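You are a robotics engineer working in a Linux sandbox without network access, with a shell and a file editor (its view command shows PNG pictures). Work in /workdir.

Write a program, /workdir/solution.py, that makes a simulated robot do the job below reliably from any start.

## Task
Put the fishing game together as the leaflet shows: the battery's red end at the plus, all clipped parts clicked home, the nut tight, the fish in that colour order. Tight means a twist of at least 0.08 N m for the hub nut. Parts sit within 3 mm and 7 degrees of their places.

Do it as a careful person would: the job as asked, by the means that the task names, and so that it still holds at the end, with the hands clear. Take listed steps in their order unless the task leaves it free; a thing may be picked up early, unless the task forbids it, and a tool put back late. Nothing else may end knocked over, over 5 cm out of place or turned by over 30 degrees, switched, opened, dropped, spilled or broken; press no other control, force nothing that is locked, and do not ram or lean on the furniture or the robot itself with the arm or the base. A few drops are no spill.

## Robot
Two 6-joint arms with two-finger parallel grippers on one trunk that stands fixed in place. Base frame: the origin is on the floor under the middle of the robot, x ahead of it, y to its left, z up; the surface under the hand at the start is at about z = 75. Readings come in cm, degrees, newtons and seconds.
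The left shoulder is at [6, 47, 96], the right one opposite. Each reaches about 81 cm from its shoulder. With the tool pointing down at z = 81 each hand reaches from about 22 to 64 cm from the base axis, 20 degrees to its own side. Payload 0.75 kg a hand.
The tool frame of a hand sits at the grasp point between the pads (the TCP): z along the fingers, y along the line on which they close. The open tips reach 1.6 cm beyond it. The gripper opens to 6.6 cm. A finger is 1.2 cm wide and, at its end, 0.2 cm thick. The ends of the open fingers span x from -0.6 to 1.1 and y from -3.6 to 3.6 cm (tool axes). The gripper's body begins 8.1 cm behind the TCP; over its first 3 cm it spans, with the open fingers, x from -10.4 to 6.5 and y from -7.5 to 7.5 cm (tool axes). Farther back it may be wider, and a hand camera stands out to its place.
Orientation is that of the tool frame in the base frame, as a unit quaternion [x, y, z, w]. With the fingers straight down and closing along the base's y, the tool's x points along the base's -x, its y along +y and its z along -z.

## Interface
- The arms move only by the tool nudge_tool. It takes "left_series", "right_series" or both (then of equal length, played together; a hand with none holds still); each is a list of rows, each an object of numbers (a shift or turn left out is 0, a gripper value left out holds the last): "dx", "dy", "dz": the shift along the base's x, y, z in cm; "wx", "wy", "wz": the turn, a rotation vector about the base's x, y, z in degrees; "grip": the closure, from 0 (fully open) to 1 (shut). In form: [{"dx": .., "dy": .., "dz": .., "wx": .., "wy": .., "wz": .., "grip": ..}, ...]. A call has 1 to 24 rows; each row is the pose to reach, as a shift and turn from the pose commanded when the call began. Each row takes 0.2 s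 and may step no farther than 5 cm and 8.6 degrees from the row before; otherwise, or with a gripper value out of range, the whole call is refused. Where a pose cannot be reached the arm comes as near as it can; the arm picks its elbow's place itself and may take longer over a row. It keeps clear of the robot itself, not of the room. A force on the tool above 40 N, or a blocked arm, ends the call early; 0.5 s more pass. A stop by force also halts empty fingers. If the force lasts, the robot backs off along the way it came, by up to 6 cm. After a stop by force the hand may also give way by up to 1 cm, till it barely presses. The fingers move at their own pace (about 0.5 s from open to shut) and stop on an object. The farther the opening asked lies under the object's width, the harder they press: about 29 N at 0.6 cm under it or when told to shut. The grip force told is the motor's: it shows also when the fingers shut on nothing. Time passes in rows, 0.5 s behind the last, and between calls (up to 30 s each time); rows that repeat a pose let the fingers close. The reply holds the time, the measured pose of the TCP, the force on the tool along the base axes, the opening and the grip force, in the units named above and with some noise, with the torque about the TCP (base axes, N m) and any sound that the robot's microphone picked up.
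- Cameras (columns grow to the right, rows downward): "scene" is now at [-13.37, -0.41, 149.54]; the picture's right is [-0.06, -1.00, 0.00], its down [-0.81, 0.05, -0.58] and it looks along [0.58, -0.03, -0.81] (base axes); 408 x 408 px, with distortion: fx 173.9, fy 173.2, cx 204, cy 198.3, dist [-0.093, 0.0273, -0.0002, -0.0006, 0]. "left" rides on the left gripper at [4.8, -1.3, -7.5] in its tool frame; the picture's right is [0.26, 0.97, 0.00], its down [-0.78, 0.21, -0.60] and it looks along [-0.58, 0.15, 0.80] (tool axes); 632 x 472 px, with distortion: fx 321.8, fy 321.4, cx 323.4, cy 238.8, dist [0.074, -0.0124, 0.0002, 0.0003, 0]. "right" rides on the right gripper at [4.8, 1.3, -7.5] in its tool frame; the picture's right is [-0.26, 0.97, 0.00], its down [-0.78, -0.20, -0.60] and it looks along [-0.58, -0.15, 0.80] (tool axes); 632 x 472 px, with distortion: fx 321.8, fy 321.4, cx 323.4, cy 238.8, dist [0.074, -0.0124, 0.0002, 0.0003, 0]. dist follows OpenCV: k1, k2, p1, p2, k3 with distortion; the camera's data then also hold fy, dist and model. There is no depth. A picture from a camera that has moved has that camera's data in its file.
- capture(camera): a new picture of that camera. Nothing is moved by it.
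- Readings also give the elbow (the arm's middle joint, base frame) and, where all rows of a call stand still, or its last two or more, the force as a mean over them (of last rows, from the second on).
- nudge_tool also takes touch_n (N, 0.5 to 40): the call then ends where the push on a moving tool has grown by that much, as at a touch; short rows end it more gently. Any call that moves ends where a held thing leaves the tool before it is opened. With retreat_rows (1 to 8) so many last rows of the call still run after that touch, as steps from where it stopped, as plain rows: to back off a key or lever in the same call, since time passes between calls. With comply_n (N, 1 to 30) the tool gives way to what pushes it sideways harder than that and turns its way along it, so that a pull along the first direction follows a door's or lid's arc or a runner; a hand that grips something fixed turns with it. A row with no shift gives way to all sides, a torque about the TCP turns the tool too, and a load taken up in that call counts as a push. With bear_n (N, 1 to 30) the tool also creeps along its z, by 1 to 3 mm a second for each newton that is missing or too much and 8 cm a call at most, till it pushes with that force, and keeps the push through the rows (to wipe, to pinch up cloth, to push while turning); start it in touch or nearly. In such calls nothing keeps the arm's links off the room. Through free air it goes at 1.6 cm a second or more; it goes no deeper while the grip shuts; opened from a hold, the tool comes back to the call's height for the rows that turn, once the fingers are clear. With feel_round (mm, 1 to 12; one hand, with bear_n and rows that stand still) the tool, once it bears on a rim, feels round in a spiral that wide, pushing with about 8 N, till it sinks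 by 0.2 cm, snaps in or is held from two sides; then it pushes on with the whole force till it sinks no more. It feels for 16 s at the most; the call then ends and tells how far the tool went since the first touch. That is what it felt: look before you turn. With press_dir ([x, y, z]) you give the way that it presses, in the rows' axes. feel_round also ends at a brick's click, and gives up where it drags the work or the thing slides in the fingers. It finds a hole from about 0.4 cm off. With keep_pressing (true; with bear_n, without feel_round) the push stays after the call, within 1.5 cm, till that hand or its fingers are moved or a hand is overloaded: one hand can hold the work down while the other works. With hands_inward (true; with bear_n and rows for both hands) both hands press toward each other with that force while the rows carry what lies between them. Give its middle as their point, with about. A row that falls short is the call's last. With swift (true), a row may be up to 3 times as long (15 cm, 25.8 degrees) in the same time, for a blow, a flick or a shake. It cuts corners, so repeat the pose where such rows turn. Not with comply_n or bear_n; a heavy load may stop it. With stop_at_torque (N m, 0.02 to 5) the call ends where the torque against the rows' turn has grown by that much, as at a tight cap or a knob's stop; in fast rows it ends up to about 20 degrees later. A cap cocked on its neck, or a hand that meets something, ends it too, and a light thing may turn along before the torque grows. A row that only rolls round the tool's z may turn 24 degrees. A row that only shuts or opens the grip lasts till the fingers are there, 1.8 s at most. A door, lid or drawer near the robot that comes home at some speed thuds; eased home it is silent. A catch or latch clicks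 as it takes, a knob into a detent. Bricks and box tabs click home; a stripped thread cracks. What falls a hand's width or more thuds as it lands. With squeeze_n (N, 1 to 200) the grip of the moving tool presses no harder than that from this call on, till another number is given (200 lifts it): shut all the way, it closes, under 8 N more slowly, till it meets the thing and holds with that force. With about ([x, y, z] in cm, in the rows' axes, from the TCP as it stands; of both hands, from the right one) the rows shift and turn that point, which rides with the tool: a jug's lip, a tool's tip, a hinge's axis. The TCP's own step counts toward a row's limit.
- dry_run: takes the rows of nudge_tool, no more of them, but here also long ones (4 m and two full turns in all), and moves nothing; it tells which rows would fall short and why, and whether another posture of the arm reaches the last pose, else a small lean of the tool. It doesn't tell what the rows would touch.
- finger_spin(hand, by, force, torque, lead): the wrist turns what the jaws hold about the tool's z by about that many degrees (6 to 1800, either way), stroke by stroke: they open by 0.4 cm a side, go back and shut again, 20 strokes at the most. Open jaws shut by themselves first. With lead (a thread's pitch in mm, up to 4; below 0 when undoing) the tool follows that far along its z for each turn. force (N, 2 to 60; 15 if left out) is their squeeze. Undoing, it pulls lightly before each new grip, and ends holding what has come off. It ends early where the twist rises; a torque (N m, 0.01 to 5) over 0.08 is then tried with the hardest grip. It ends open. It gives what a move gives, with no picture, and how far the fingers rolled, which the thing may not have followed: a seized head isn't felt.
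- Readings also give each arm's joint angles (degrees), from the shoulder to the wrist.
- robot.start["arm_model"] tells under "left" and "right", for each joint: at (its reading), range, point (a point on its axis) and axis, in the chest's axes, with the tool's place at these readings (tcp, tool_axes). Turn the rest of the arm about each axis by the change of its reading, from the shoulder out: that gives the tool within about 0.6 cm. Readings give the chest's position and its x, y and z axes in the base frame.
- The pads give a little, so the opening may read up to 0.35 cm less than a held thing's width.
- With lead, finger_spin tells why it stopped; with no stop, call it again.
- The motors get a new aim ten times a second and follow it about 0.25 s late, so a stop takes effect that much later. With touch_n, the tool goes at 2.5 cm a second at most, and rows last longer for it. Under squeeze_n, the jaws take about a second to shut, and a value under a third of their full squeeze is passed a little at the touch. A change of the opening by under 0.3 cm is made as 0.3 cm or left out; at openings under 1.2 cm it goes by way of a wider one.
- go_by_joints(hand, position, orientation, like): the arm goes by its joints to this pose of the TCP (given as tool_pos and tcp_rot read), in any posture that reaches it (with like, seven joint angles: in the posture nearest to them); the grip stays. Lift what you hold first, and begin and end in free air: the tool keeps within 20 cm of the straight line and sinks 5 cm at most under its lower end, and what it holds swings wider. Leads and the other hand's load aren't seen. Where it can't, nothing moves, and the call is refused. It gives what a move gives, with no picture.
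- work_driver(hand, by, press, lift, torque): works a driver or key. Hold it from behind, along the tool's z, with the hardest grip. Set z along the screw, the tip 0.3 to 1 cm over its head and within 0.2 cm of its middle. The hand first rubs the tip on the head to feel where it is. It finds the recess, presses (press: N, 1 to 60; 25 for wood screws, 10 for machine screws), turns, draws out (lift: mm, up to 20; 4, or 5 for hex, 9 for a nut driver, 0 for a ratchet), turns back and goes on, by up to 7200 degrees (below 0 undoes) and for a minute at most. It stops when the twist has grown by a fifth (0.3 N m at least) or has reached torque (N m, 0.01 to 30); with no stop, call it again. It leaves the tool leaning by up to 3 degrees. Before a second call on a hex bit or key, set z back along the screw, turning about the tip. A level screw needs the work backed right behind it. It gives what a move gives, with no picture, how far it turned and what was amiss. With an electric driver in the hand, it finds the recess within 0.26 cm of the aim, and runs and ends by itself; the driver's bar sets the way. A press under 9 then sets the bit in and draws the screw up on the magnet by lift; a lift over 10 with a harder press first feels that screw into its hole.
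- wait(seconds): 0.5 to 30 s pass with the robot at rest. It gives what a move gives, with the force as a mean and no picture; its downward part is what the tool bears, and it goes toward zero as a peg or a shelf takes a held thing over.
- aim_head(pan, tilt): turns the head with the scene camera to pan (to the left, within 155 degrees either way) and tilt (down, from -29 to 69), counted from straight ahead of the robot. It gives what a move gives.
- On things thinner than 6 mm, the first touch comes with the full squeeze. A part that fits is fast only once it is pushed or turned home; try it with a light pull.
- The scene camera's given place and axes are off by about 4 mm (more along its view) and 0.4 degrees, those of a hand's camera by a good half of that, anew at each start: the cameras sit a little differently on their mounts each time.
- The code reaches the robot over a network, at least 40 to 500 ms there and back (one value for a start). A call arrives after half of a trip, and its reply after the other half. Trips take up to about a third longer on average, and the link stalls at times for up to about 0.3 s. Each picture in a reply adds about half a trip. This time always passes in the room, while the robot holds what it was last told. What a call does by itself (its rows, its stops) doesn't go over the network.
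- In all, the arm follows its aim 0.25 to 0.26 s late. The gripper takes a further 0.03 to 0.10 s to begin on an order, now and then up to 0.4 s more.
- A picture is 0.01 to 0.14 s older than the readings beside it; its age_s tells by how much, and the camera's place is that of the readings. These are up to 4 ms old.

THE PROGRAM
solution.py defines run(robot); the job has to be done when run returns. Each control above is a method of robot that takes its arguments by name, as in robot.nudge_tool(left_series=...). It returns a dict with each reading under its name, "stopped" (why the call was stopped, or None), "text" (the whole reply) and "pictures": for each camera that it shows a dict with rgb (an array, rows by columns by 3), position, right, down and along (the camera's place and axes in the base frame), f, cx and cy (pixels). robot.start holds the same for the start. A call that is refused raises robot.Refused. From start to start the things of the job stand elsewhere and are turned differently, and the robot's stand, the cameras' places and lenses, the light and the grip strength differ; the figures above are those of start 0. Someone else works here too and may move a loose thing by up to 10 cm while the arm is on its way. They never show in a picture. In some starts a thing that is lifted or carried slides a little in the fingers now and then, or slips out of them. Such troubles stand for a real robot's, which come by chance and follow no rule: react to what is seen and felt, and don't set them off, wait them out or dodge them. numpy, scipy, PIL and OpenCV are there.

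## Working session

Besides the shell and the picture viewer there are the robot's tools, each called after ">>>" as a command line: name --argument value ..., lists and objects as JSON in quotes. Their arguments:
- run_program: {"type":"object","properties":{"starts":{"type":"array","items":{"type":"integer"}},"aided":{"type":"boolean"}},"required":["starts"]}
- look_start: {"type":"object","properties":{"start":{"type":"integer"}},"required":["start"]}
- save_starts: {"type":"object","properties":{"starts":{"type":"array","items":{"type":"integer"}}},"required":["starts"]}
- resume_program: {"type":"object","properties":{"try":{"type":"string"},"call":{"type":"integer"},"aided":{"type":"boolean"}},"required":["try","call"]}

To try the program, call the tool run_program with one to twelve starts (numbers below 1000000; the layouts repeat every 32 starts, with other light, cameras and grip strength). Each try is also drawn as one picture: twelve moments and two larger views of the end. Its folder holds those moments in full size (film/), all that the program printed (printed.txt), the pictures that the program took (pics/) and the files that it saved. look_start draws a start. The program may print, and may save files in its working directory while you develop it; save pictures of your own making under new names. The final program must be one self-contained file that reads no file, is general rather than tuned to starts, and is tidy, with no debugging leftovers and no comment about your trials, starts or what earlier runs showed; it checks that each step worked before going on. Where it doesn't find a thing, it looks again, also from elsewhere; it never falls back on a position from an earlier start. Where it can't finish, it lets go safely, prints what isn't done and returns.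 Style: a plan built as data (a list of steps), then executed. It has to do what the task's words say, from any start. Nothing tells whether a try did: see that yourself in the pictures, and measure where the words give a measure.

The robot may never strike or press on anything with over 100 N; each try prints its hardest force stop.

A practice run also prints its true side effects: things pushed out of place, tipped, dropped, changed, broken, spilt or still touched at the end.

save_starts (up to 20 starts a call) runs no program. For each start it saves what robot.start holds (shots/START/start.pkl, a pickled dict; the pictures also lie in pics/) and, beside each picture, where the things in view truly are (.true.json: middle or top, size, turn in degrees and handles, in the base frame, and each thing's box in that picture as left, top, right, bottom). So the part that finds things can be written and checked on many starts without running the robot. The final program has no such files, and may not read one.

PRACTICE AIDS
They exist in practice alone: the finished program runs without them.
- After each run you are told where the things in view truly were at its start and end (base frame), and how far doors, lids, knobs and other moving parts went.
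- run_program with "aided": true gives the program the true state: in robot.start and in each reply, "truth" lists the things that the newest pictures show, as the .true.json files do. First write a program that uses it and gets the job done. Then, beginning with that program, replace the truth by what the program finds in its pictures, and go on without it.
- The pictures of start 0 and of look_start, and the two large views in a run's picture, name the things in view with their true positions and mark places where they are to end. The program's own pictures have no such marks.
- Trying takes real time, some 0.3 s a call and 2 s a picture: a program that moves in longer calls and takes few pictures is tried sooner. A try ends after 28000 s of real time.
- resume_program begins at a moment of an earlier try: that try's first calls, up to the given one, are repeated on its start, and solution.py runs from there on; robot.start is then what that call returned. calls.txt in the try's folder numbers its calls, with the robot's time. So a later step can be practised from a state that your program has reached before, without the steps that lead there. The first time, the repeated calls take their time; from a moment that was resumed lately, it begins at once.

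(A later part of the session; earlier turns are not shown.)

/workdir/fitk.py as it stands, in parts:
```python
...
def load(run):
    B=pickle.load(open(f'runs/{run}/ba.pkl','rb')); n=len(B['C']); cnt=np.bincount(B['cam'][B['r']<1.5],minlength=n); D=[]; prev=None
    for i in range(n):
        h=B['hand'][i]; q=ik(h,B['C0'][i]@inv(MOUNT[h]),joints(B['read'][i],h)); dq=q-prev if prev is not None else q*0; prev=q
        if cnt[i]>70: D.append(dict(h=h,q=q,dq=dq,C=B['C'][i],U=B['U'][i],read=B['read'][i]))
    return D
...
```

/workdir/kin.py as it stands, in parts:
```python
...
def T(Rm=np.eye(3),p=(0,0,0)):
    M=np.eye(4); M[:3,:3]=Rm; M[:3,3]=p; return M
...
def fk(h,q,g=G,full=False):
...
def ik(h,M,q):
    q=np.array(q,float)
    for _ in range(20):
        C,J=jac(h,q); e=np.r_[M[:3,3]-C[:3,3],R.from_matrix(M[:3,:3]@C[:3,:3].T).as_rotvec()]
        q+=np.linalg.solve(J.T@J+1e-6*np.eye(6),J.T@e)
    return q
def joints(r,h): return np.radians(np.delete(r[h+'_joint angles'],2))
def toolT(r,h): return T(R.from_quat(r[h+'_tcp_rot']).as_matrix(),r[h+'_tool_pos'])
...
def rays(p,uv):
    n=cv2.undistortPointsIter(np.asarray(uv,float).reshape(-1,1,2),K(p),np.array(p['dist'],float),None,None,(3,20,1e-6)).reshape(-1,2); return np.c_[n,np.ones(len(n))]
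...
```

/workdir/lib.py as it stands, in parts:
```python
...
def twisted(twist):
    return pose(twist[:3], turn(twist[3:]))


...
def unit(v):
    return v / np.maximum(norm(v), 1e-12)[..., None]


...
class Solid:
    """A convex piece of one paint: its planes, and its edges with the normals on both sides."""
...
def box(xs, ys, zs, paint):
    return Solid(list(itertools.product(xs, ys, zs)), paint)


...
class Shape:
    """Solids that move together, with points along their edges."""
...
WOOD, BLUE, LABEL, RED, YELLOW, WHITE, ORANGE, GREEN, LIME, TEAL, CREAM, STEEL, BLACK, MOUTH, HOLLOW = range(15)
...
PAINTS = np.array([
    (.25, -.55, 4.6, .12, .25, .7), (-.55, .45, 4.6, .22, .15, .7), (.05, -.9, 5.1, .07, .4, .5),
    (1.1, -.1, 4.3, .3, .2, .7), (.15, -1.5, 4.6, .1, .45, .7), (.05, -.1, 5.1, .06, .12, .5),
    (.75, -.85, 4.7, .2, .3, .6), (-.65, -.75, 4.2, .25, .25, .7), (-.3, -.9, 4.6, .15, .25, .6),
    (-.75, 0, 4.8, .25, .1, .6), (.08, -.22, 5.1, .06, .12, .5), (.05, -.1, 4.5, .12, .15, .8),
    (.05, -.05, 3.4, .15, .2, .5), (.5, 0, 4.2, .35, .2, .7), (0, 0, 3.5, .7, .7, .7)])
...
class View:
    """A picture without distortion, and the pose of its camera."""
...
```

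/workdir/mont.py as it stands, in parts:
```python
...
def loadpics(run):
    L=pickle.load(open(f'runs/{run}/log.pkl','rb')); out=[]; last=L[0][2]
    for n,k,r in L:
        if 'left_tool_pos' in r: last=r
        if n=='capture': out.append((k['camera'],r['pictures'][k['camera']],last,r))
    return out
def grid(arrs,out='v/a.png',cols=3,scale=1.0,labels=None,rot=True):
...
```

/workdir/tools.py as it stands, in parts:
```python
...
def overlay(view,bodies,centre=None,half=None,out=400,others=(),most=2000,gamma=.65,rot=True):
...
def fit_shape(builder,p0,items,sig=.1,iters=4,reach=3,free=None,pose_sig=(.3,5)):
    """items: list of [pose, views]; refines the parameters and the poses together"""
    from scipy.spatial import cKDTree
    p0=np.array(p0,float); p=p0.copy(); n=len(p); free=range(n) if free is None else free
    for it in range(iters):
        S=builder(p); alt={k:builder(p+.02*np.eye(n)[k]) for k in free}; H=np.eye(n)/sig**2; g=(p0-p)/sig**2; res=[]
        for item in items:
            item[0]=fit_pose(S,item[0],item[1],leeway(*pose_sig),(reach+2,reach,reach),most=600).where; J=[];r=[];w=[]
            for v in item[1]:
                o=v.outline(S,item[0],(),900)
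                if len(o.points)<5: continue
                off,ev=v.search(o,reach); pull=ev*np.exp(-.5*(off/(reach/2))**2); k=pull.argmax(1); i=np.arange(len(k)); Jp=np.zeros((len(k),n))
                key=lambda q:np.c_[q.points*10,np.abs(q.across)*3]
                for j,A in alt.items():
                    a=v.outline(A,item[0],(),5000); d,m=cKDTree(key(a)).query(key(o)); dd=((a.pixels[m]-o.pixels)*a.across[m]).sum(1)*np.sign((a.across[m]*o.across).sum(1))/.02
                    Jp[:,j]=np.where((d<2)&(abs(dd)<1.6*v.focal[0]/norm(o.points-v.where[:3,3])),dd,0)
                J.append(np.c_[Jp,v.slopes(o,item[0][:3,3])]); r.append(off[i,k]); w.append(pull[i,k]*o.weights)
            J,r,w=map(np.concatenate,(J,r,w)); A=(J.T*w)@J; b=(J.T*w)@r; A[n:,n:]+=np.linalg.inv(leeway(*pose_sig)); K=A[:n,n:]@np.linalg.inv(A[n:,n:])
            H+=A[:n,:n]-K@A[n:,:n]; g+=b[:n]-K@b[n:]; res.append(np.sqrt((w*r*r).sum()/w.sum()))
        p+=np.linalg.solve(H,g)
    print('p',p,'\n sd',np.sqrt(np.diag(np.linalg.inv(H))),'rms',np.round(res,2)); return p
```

View /workdir/v/a.png

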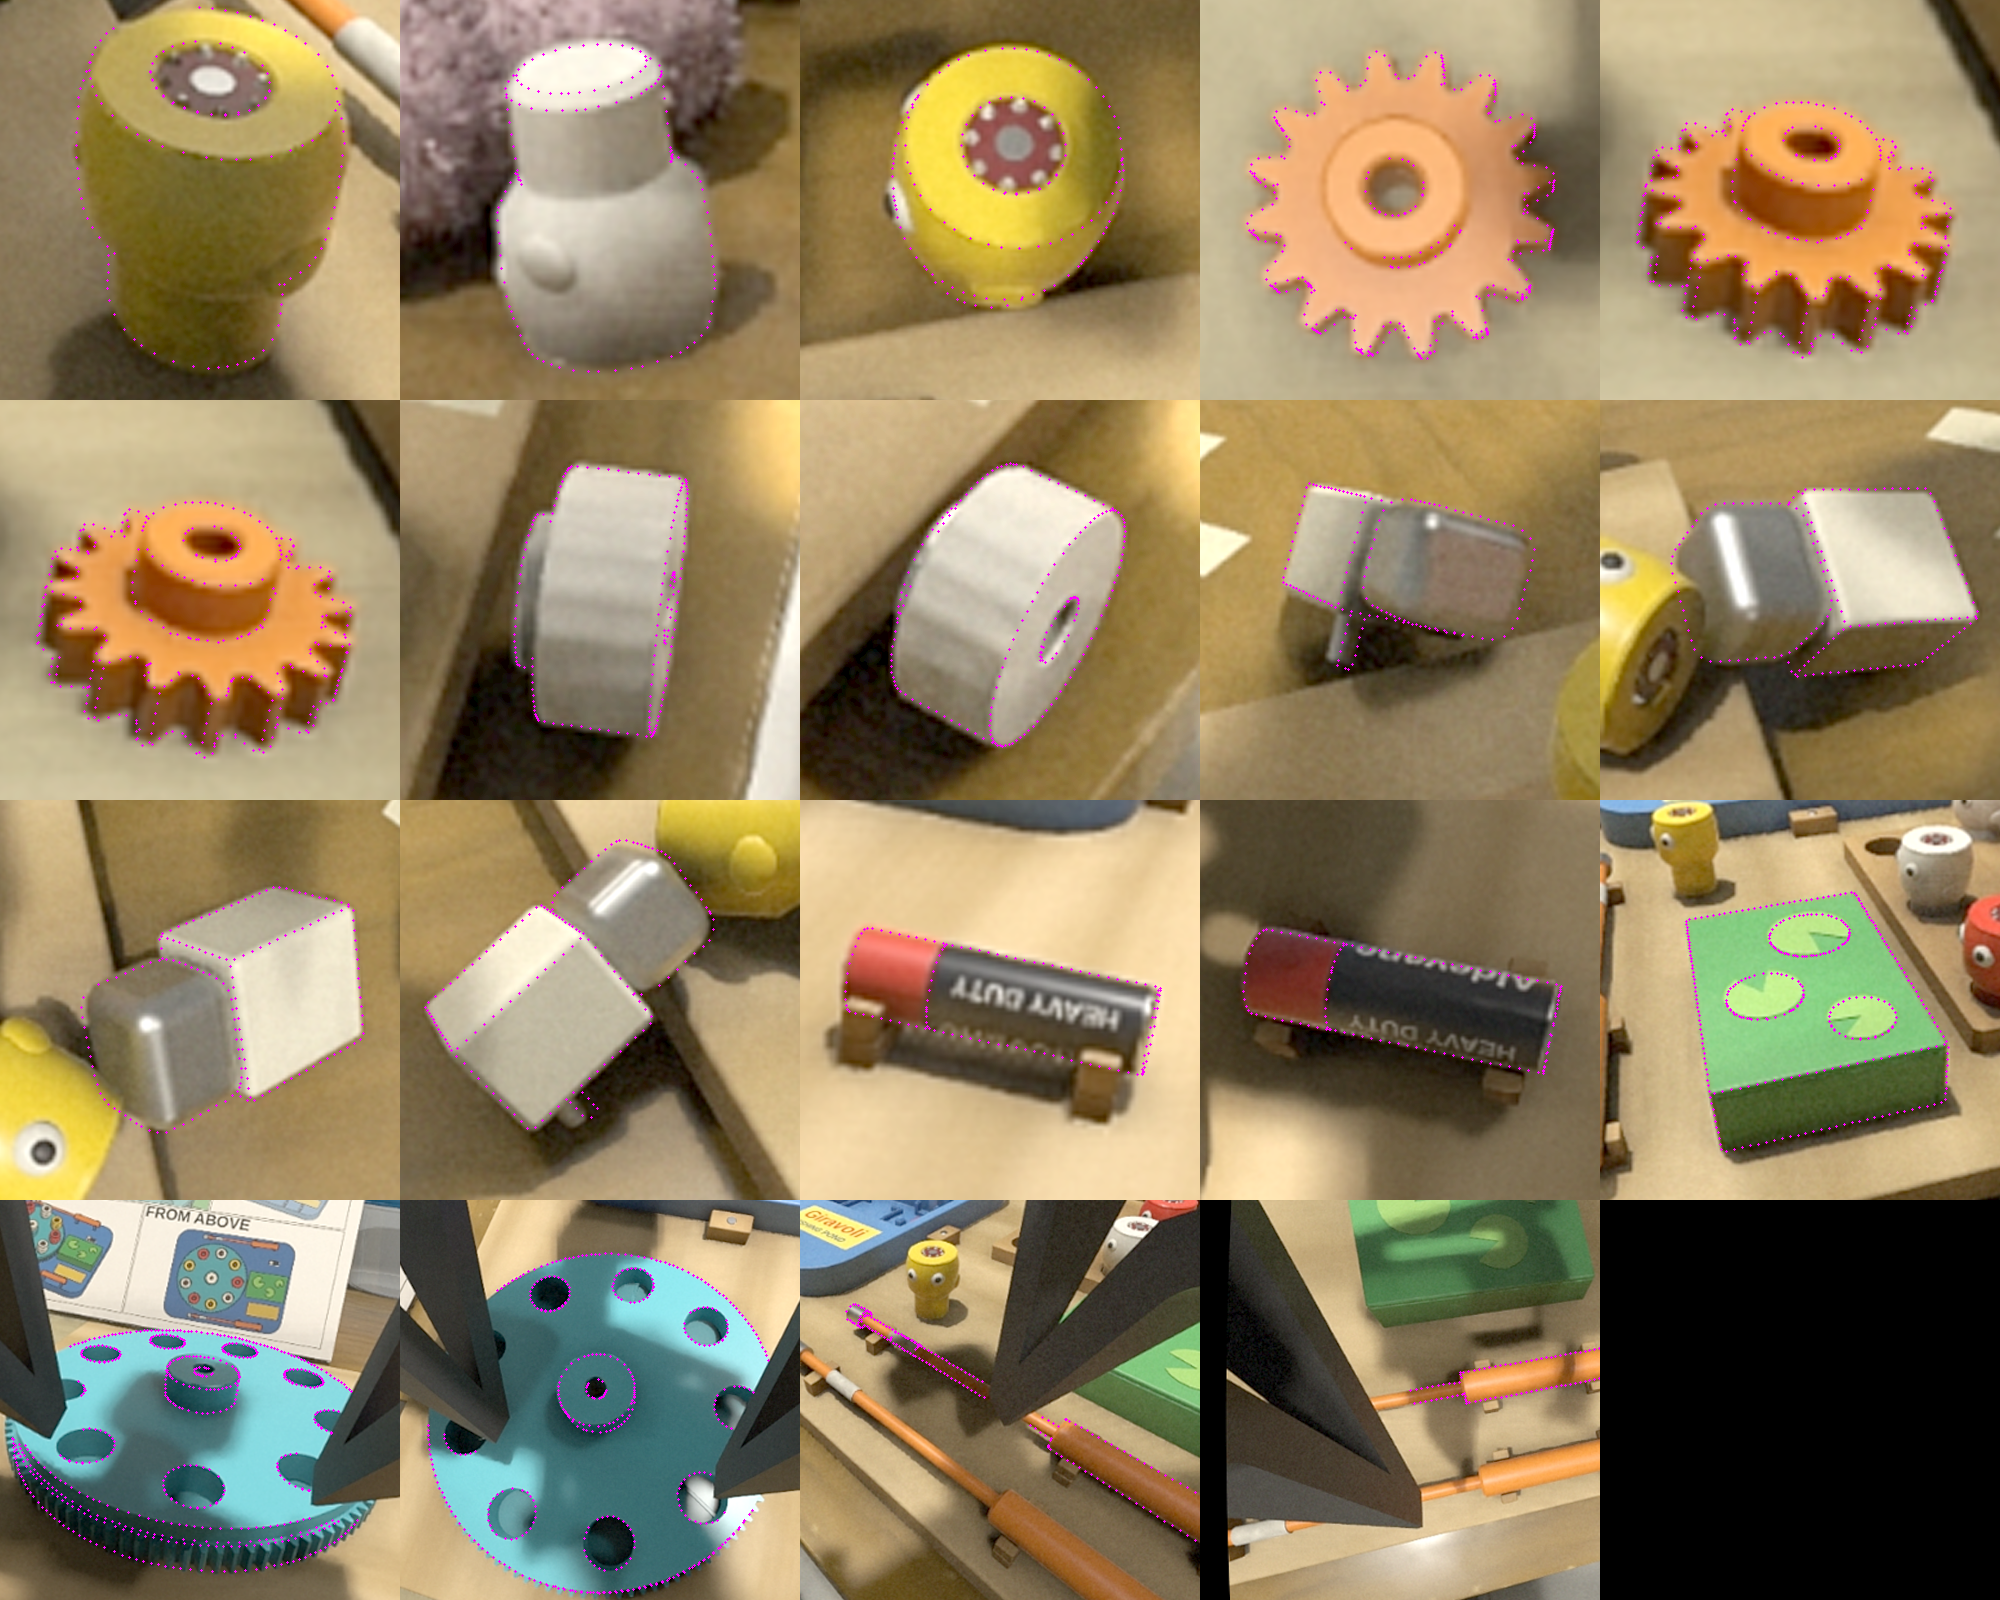

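```bash
cd /workdir; cat > t3.py <<'EOF'
from tools import *
import kin
V11=pickle.load(open('v/V11.pkl','rb')); cal=pickle.load(open('runs/006_start0/cal.pkl','rb'))
MOUNT={'left':twisted(np.array([4.76,-1.27,-7.5,-.544,-.419,1.264])),'right':twisted(np.array([4.78,1.27,-7.53,-.449,-.583,1.76]))}
for s in (0,10,12): print(pickle.load(open(f'runs/006_start{s}/cal.pkl','rb')))
C={h:MOUNT[h]@twisted(cal[h][6:]) for h in MOUNT}
W=[6.6,4.95,3.3,1.98,.99,0,6.6]
L=pickle.load(open('runs/011_start0/log.pkl','rb')); print([(r['left_width'],r['right_width']) for n,k,r in L if n=='nudge_tool' and list(k.values())[0][0].keys()=={'grip'}])
def tri(obs):
    A=np.zeros((3,3));b=np.zeros(3)
    for i,side,uv in obs:
        h,p,_=V11[i]; d=unit(C[h][:3,:3]@kin.rays(p,[uv])[0]); o=C[h][:3,3]-Y*side*W[(i-70)%7]/2; m=np.array([1,side,1]); d=d*m;o=o*m
        P=np.eye(3)-np.outer(d,d); A+=P;b+=P@o
    x=np.linalg.solve(A,b); return x
print('tip +x',tri([(70,-1,(227,149)),(70,1,(432,202)),(72,-1,(282,163)),(72,1,(385,191)),(73,-1,(303,169)),(73,1,(367,186)),(77,1,(443,136)),(77,-1,(223,193))]))
print('tip -x',tri([(70,-1,(227,180)),(70,1,(420,228)),(72,1,(374,218)),(73,1,(356,213)),(77,1,(445,166)),(77,-1,(235,220))]))
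print('apex',tri([(70,-1,(198,200)),(70,1,(445,251)),(72,1,(393,240)),(73,1,(372,238)),(77,1,(476,187)),(77,-1,(207,244))]))
print('knee',tri([(70,-1,(97,212)),(70,1,(586,320)),(72,1,(495,296)),(73,1,(460,286)),(75,1,(400,273)),(79,1,(474,222)),(79,-1,(143,287))]))
EOF
python3 t3.py
```

```text
{'left': array([-0.014,  0.005,  0.001,  0.062, -0.016, -0.017, -0.089, -0.155, -0.394,  0.   , -0.001, -0.   ]), 'right': array([-0.001,  0.009,  0.004, -0.023,  0.013, -0.056, -0.198,  0.058,  0.177, -0.   , -0.001, -0.001])}
{'left': array([-0.008, -0.006, -0.004,  0.01 ,  0.008, -0.026, -0.015, -0.072, -0.056, -0.001, -0.001, -0.   ]), 'right': array([ 0.002, -0.006, -0.001,  0.008, -0.016,  0.063,  0.082,  0.16 ,  0.716, -0.001, -0.   , -0.   ])}
{'left': array([-0.013, -0.001, -0.   ,  0.051, -0.005, -0.061,  0.048, -0.049, -0.236, -0.002,  0.003,  0.002]), 'right': array([-0.016, -0.002,  0.009,  0.025,  0.004, -0.029,  0.101, -0.056, -0.617, -0.001, -0.001, -0.002])}
[(6.6, 6.6), (5.0, 6.6), (3.3, 6.6), (2.01, 6.6), (1.0, 6.6), (0.0, 6.6), (6.6, 6.6), (6.6, 6.6), (6.6, 5.0), (6.6, 3.3), (6.6, 2.01), (6.6, 1.0), (6.6, 0.0), (6.6, 6.6)]
tip +x [0.847 0.024 1.486]
tip -x [-0.083 -0.016  1.309]
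apex [ 0.07   0.332 -0.142]
knee [ 2.063  0.555 -4.054]
```

```bash
cd /workdir; python3 - <<'EOF'
s=open('tools.py').read()
s=s.replace("""        S=builder(p); alt={k:builder(p+.02*np.eye(n)[k]) for k in free}; H=np.eye(n)/sig**2; g=(p0-p)/sig**2; res=[]
        for item in items:
""","""        H=np.eye(n)/sig**2; g=(p0-p)/sig**2; res=[]
        for item in items:
            S=builder(p,*item[2:]); alt={k:builder(p+.02*np.eye(n)[k],*item[2:]) for k in free}
""")
open('tools.py','w').write(s)
EOF
cat > t3.py <<'EOF'
from tools import *
lib.PAINTS[:,3:]*=2
V11=pickle.load(open('v/V11.pkl','rb')); cal=pickle.load(open('runs/006_start0/cal.pkl','rb'))
MOUNT={'left':twisted(np.array([4.76,-1.27,-7.5,-.544,-.419,1.264])),'right':twisted(np.array([4.78,1.27,-7.53,-.449,-.583,1.76]))}
C={h:MOUNT[h]@twisted(cal[h][6:]) for h in MOUNT}
W=[6.6,5,3.3,2.01,1,0,6.6]
def fingers(p,w):
    pts=np.array([(p[0],p[2],p[1]),(p[3],p[2],p[4]),(p[0],p[2]+.04,p[1]),(p[3],p[2]+.04,p[4]),(p[5],p[6],-3.5),(p[7],p[8],-3.5),(p[5],p[9],-3.5),(p[7],p[10],-3.5)])+Y*w/2
    return Shape([Solid(pts*[1,s,1],BLACK) for s in (1,-1)],.08)
p0=(.85,1.49,0,-.08,1.31,1.95,.5,-2.2,.5,2.0,2.0)
items=[]
for i in (70,71,72,73,77,78,79,80):
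    h,p,_=V11[i]; items.append([np.eye(4),[View(p,C[h])],W[(i-70)%7]])
p=p0
if len(sys.argv)>1:
  for r in (12,8,4,3): p=fit_shape(fingers,p,items,sig=.3,iters=2,reach=r,pose_sig=(.0001,.001))
grid([overlay(it[1][0],[(fingers(p,it[2]),it[0])],gamma=.5) for it in items[::2]+items[3::4]],'v/a.png',cols=3,rot=False)
EOF
python3 t3.py 1
```

```text
p [ 0.689  2.056  0.008 -0.198  1.352  1.887  0.437 -2.06   0.505  2.21   1.895] 
 sd [0.01  0.027 0.004 0.015 0.037 0.001 0.002 0.006 0.002 0.004 0.005] rms [2.55 2.73 3.09 2.82 2.38 2.33 2.47 2.78]
p [ 0.713  1.998  0.015 -0.231  1.435  1.852  0.44  -1.965  0.482  2.331  1.851] 
 sd [0.01  0.028 0.004 0.014 0.037 0.001 0.002 0.006 0.002 0.004 0.006] rms [1.59 1.75 1.96 1.89 1.45 1.53 1.69 1.8 ]
p [ 0.71   1.996  0.017 -0.239  1.466  1.841  0.451 -1.935  0.477  2.377  1.83 ] 
 sd [0.01  0.03  0.004 0.014 0.037 0.002 0.002 0.007 0.002 0.005 0.007] rms [0.88 0.96 1.09 1.13 0.93 1.04 1.08 1.15]
p [ 0.711  1.99   0.017 -0.242  1.479  1.835  0.459 -1.924  0.476  2.4    1.817] 
 sd [0.011 0.031 0.004 0.014 0.037 0.002 0.003 0.007 0.003 0.005 0.008] rms [0.75 0.78 0.9  0.91 0.83 0.91 0.98 1.04]
```

View /workdir/v/a.png

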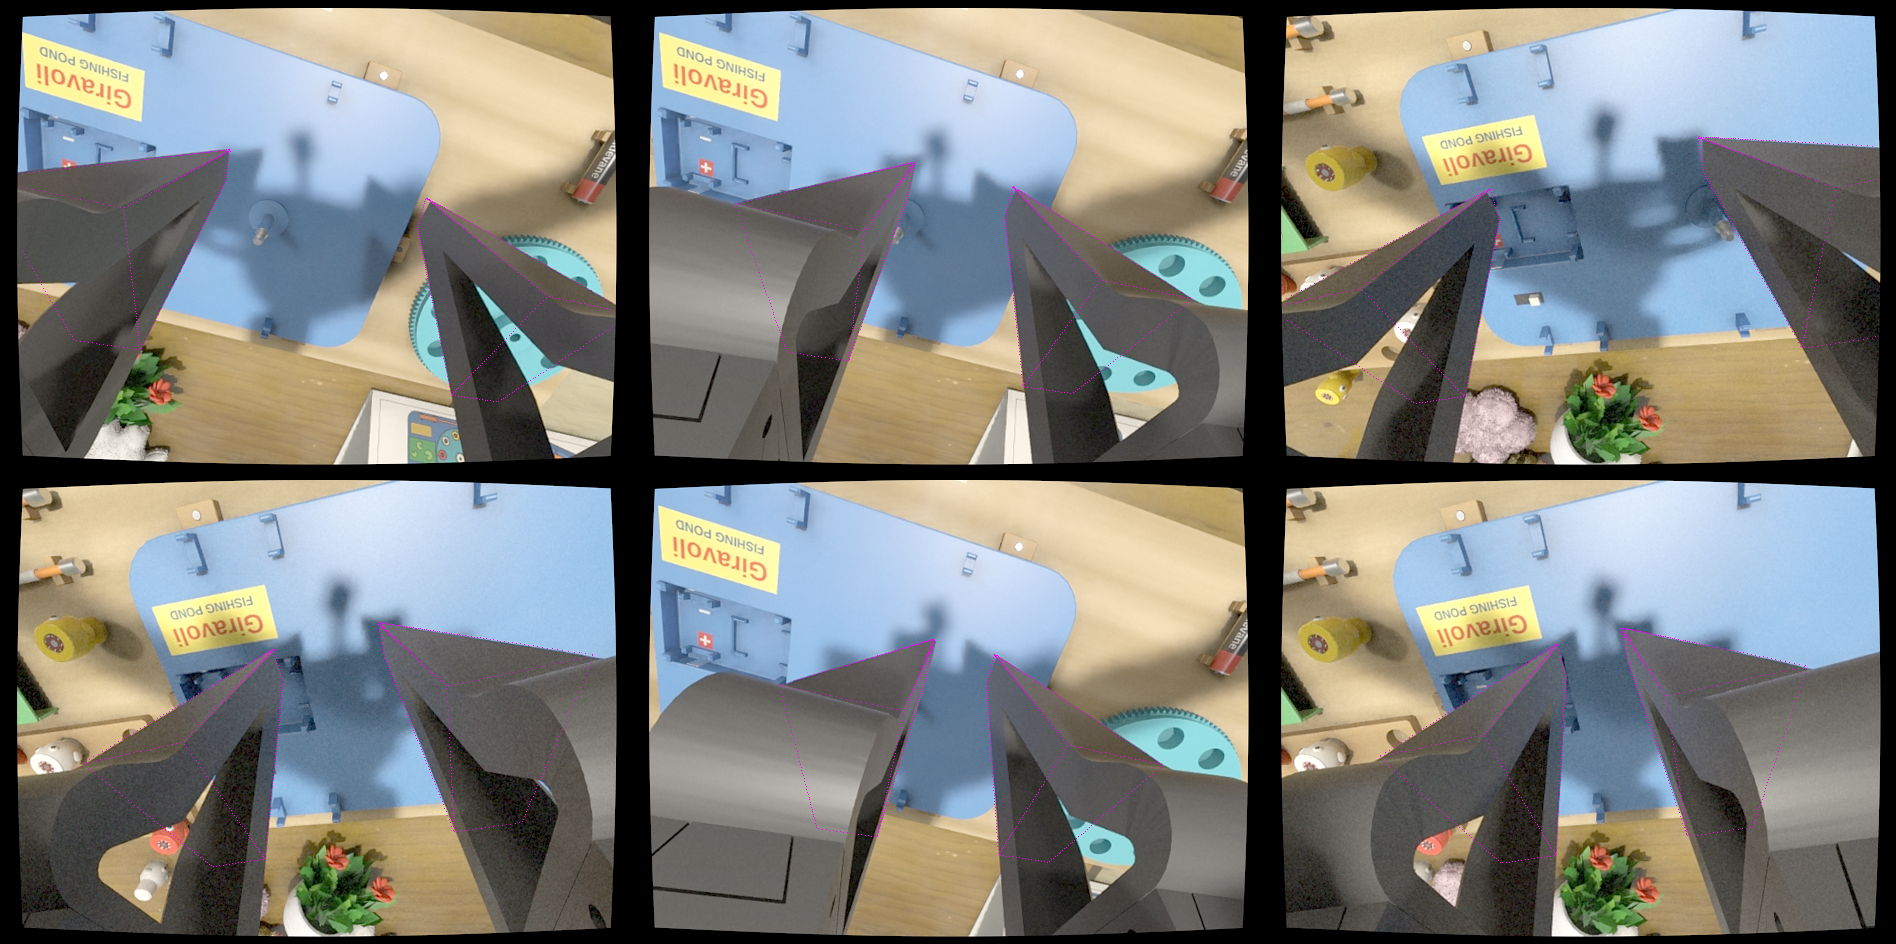

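```bash
cd /workdir; cat > t3.py <<'EOF'
from tools import *
import kin
from kba import camof
from mont import loadpics
V11=pickle.load(open('v/V11.pkl','rb')); cal=pickle.load(open('runs/006_start0/cal.pkl','rb')); P=loadpics('011_start0')
def sect(*rows): return [(x,y,z) for z,x0,x1,y0,y1 in rows for x in (x0,x1) for y in (y0,y1)]
def gripper(w,s=1):
    low=np.array(sect((1.55,-.15,.85,0,.1),(-4.05,-2.15,2.06,.5,2.5)))+Y*w/2
    high=np.array(sect((-4.05,-2.15,2.06,.5,2.5),(-5.2,-2.6,2.9,.5,2.6),(-6.2,-2.6,2.9,.5,2.6),(-8.1,-2.4,1.8,0,2.6)))+Y*w/2
    return Shape([Solid(p*[1,k,1],BLACK) for p in (low,high) for k in (1,-1)]+[box((-3.2,2.2),(-7.5,7.5),(-11,-8.1),BLACK),box((4.4,6.5),(-2.4*s,-.2*s),(-9.6,-7.3),BLACK),box((-10.4,-5.5),(-2.1,2.1),(-15,-10.5),BLACK)],.1)
ims=[]
for i in (87,88,89,90):
    h,p,C=V11[i]; r=P[i][2]; q=kin.ik('left',kin.toolT(r,'left'),kin.joints(r,'left')); T=kin.fk('left',q+cal['left'][:6])
    ims.append(overlay(View(p,C),[(gripper(r['left_width']),T)],T[:3,3]-T[:3,2]*6,11,800,gamma=.5,most=6000))
grid(ims,'v/a.png',cols=2)
EOF
python3 t3.py
```

```text
(no output)
```

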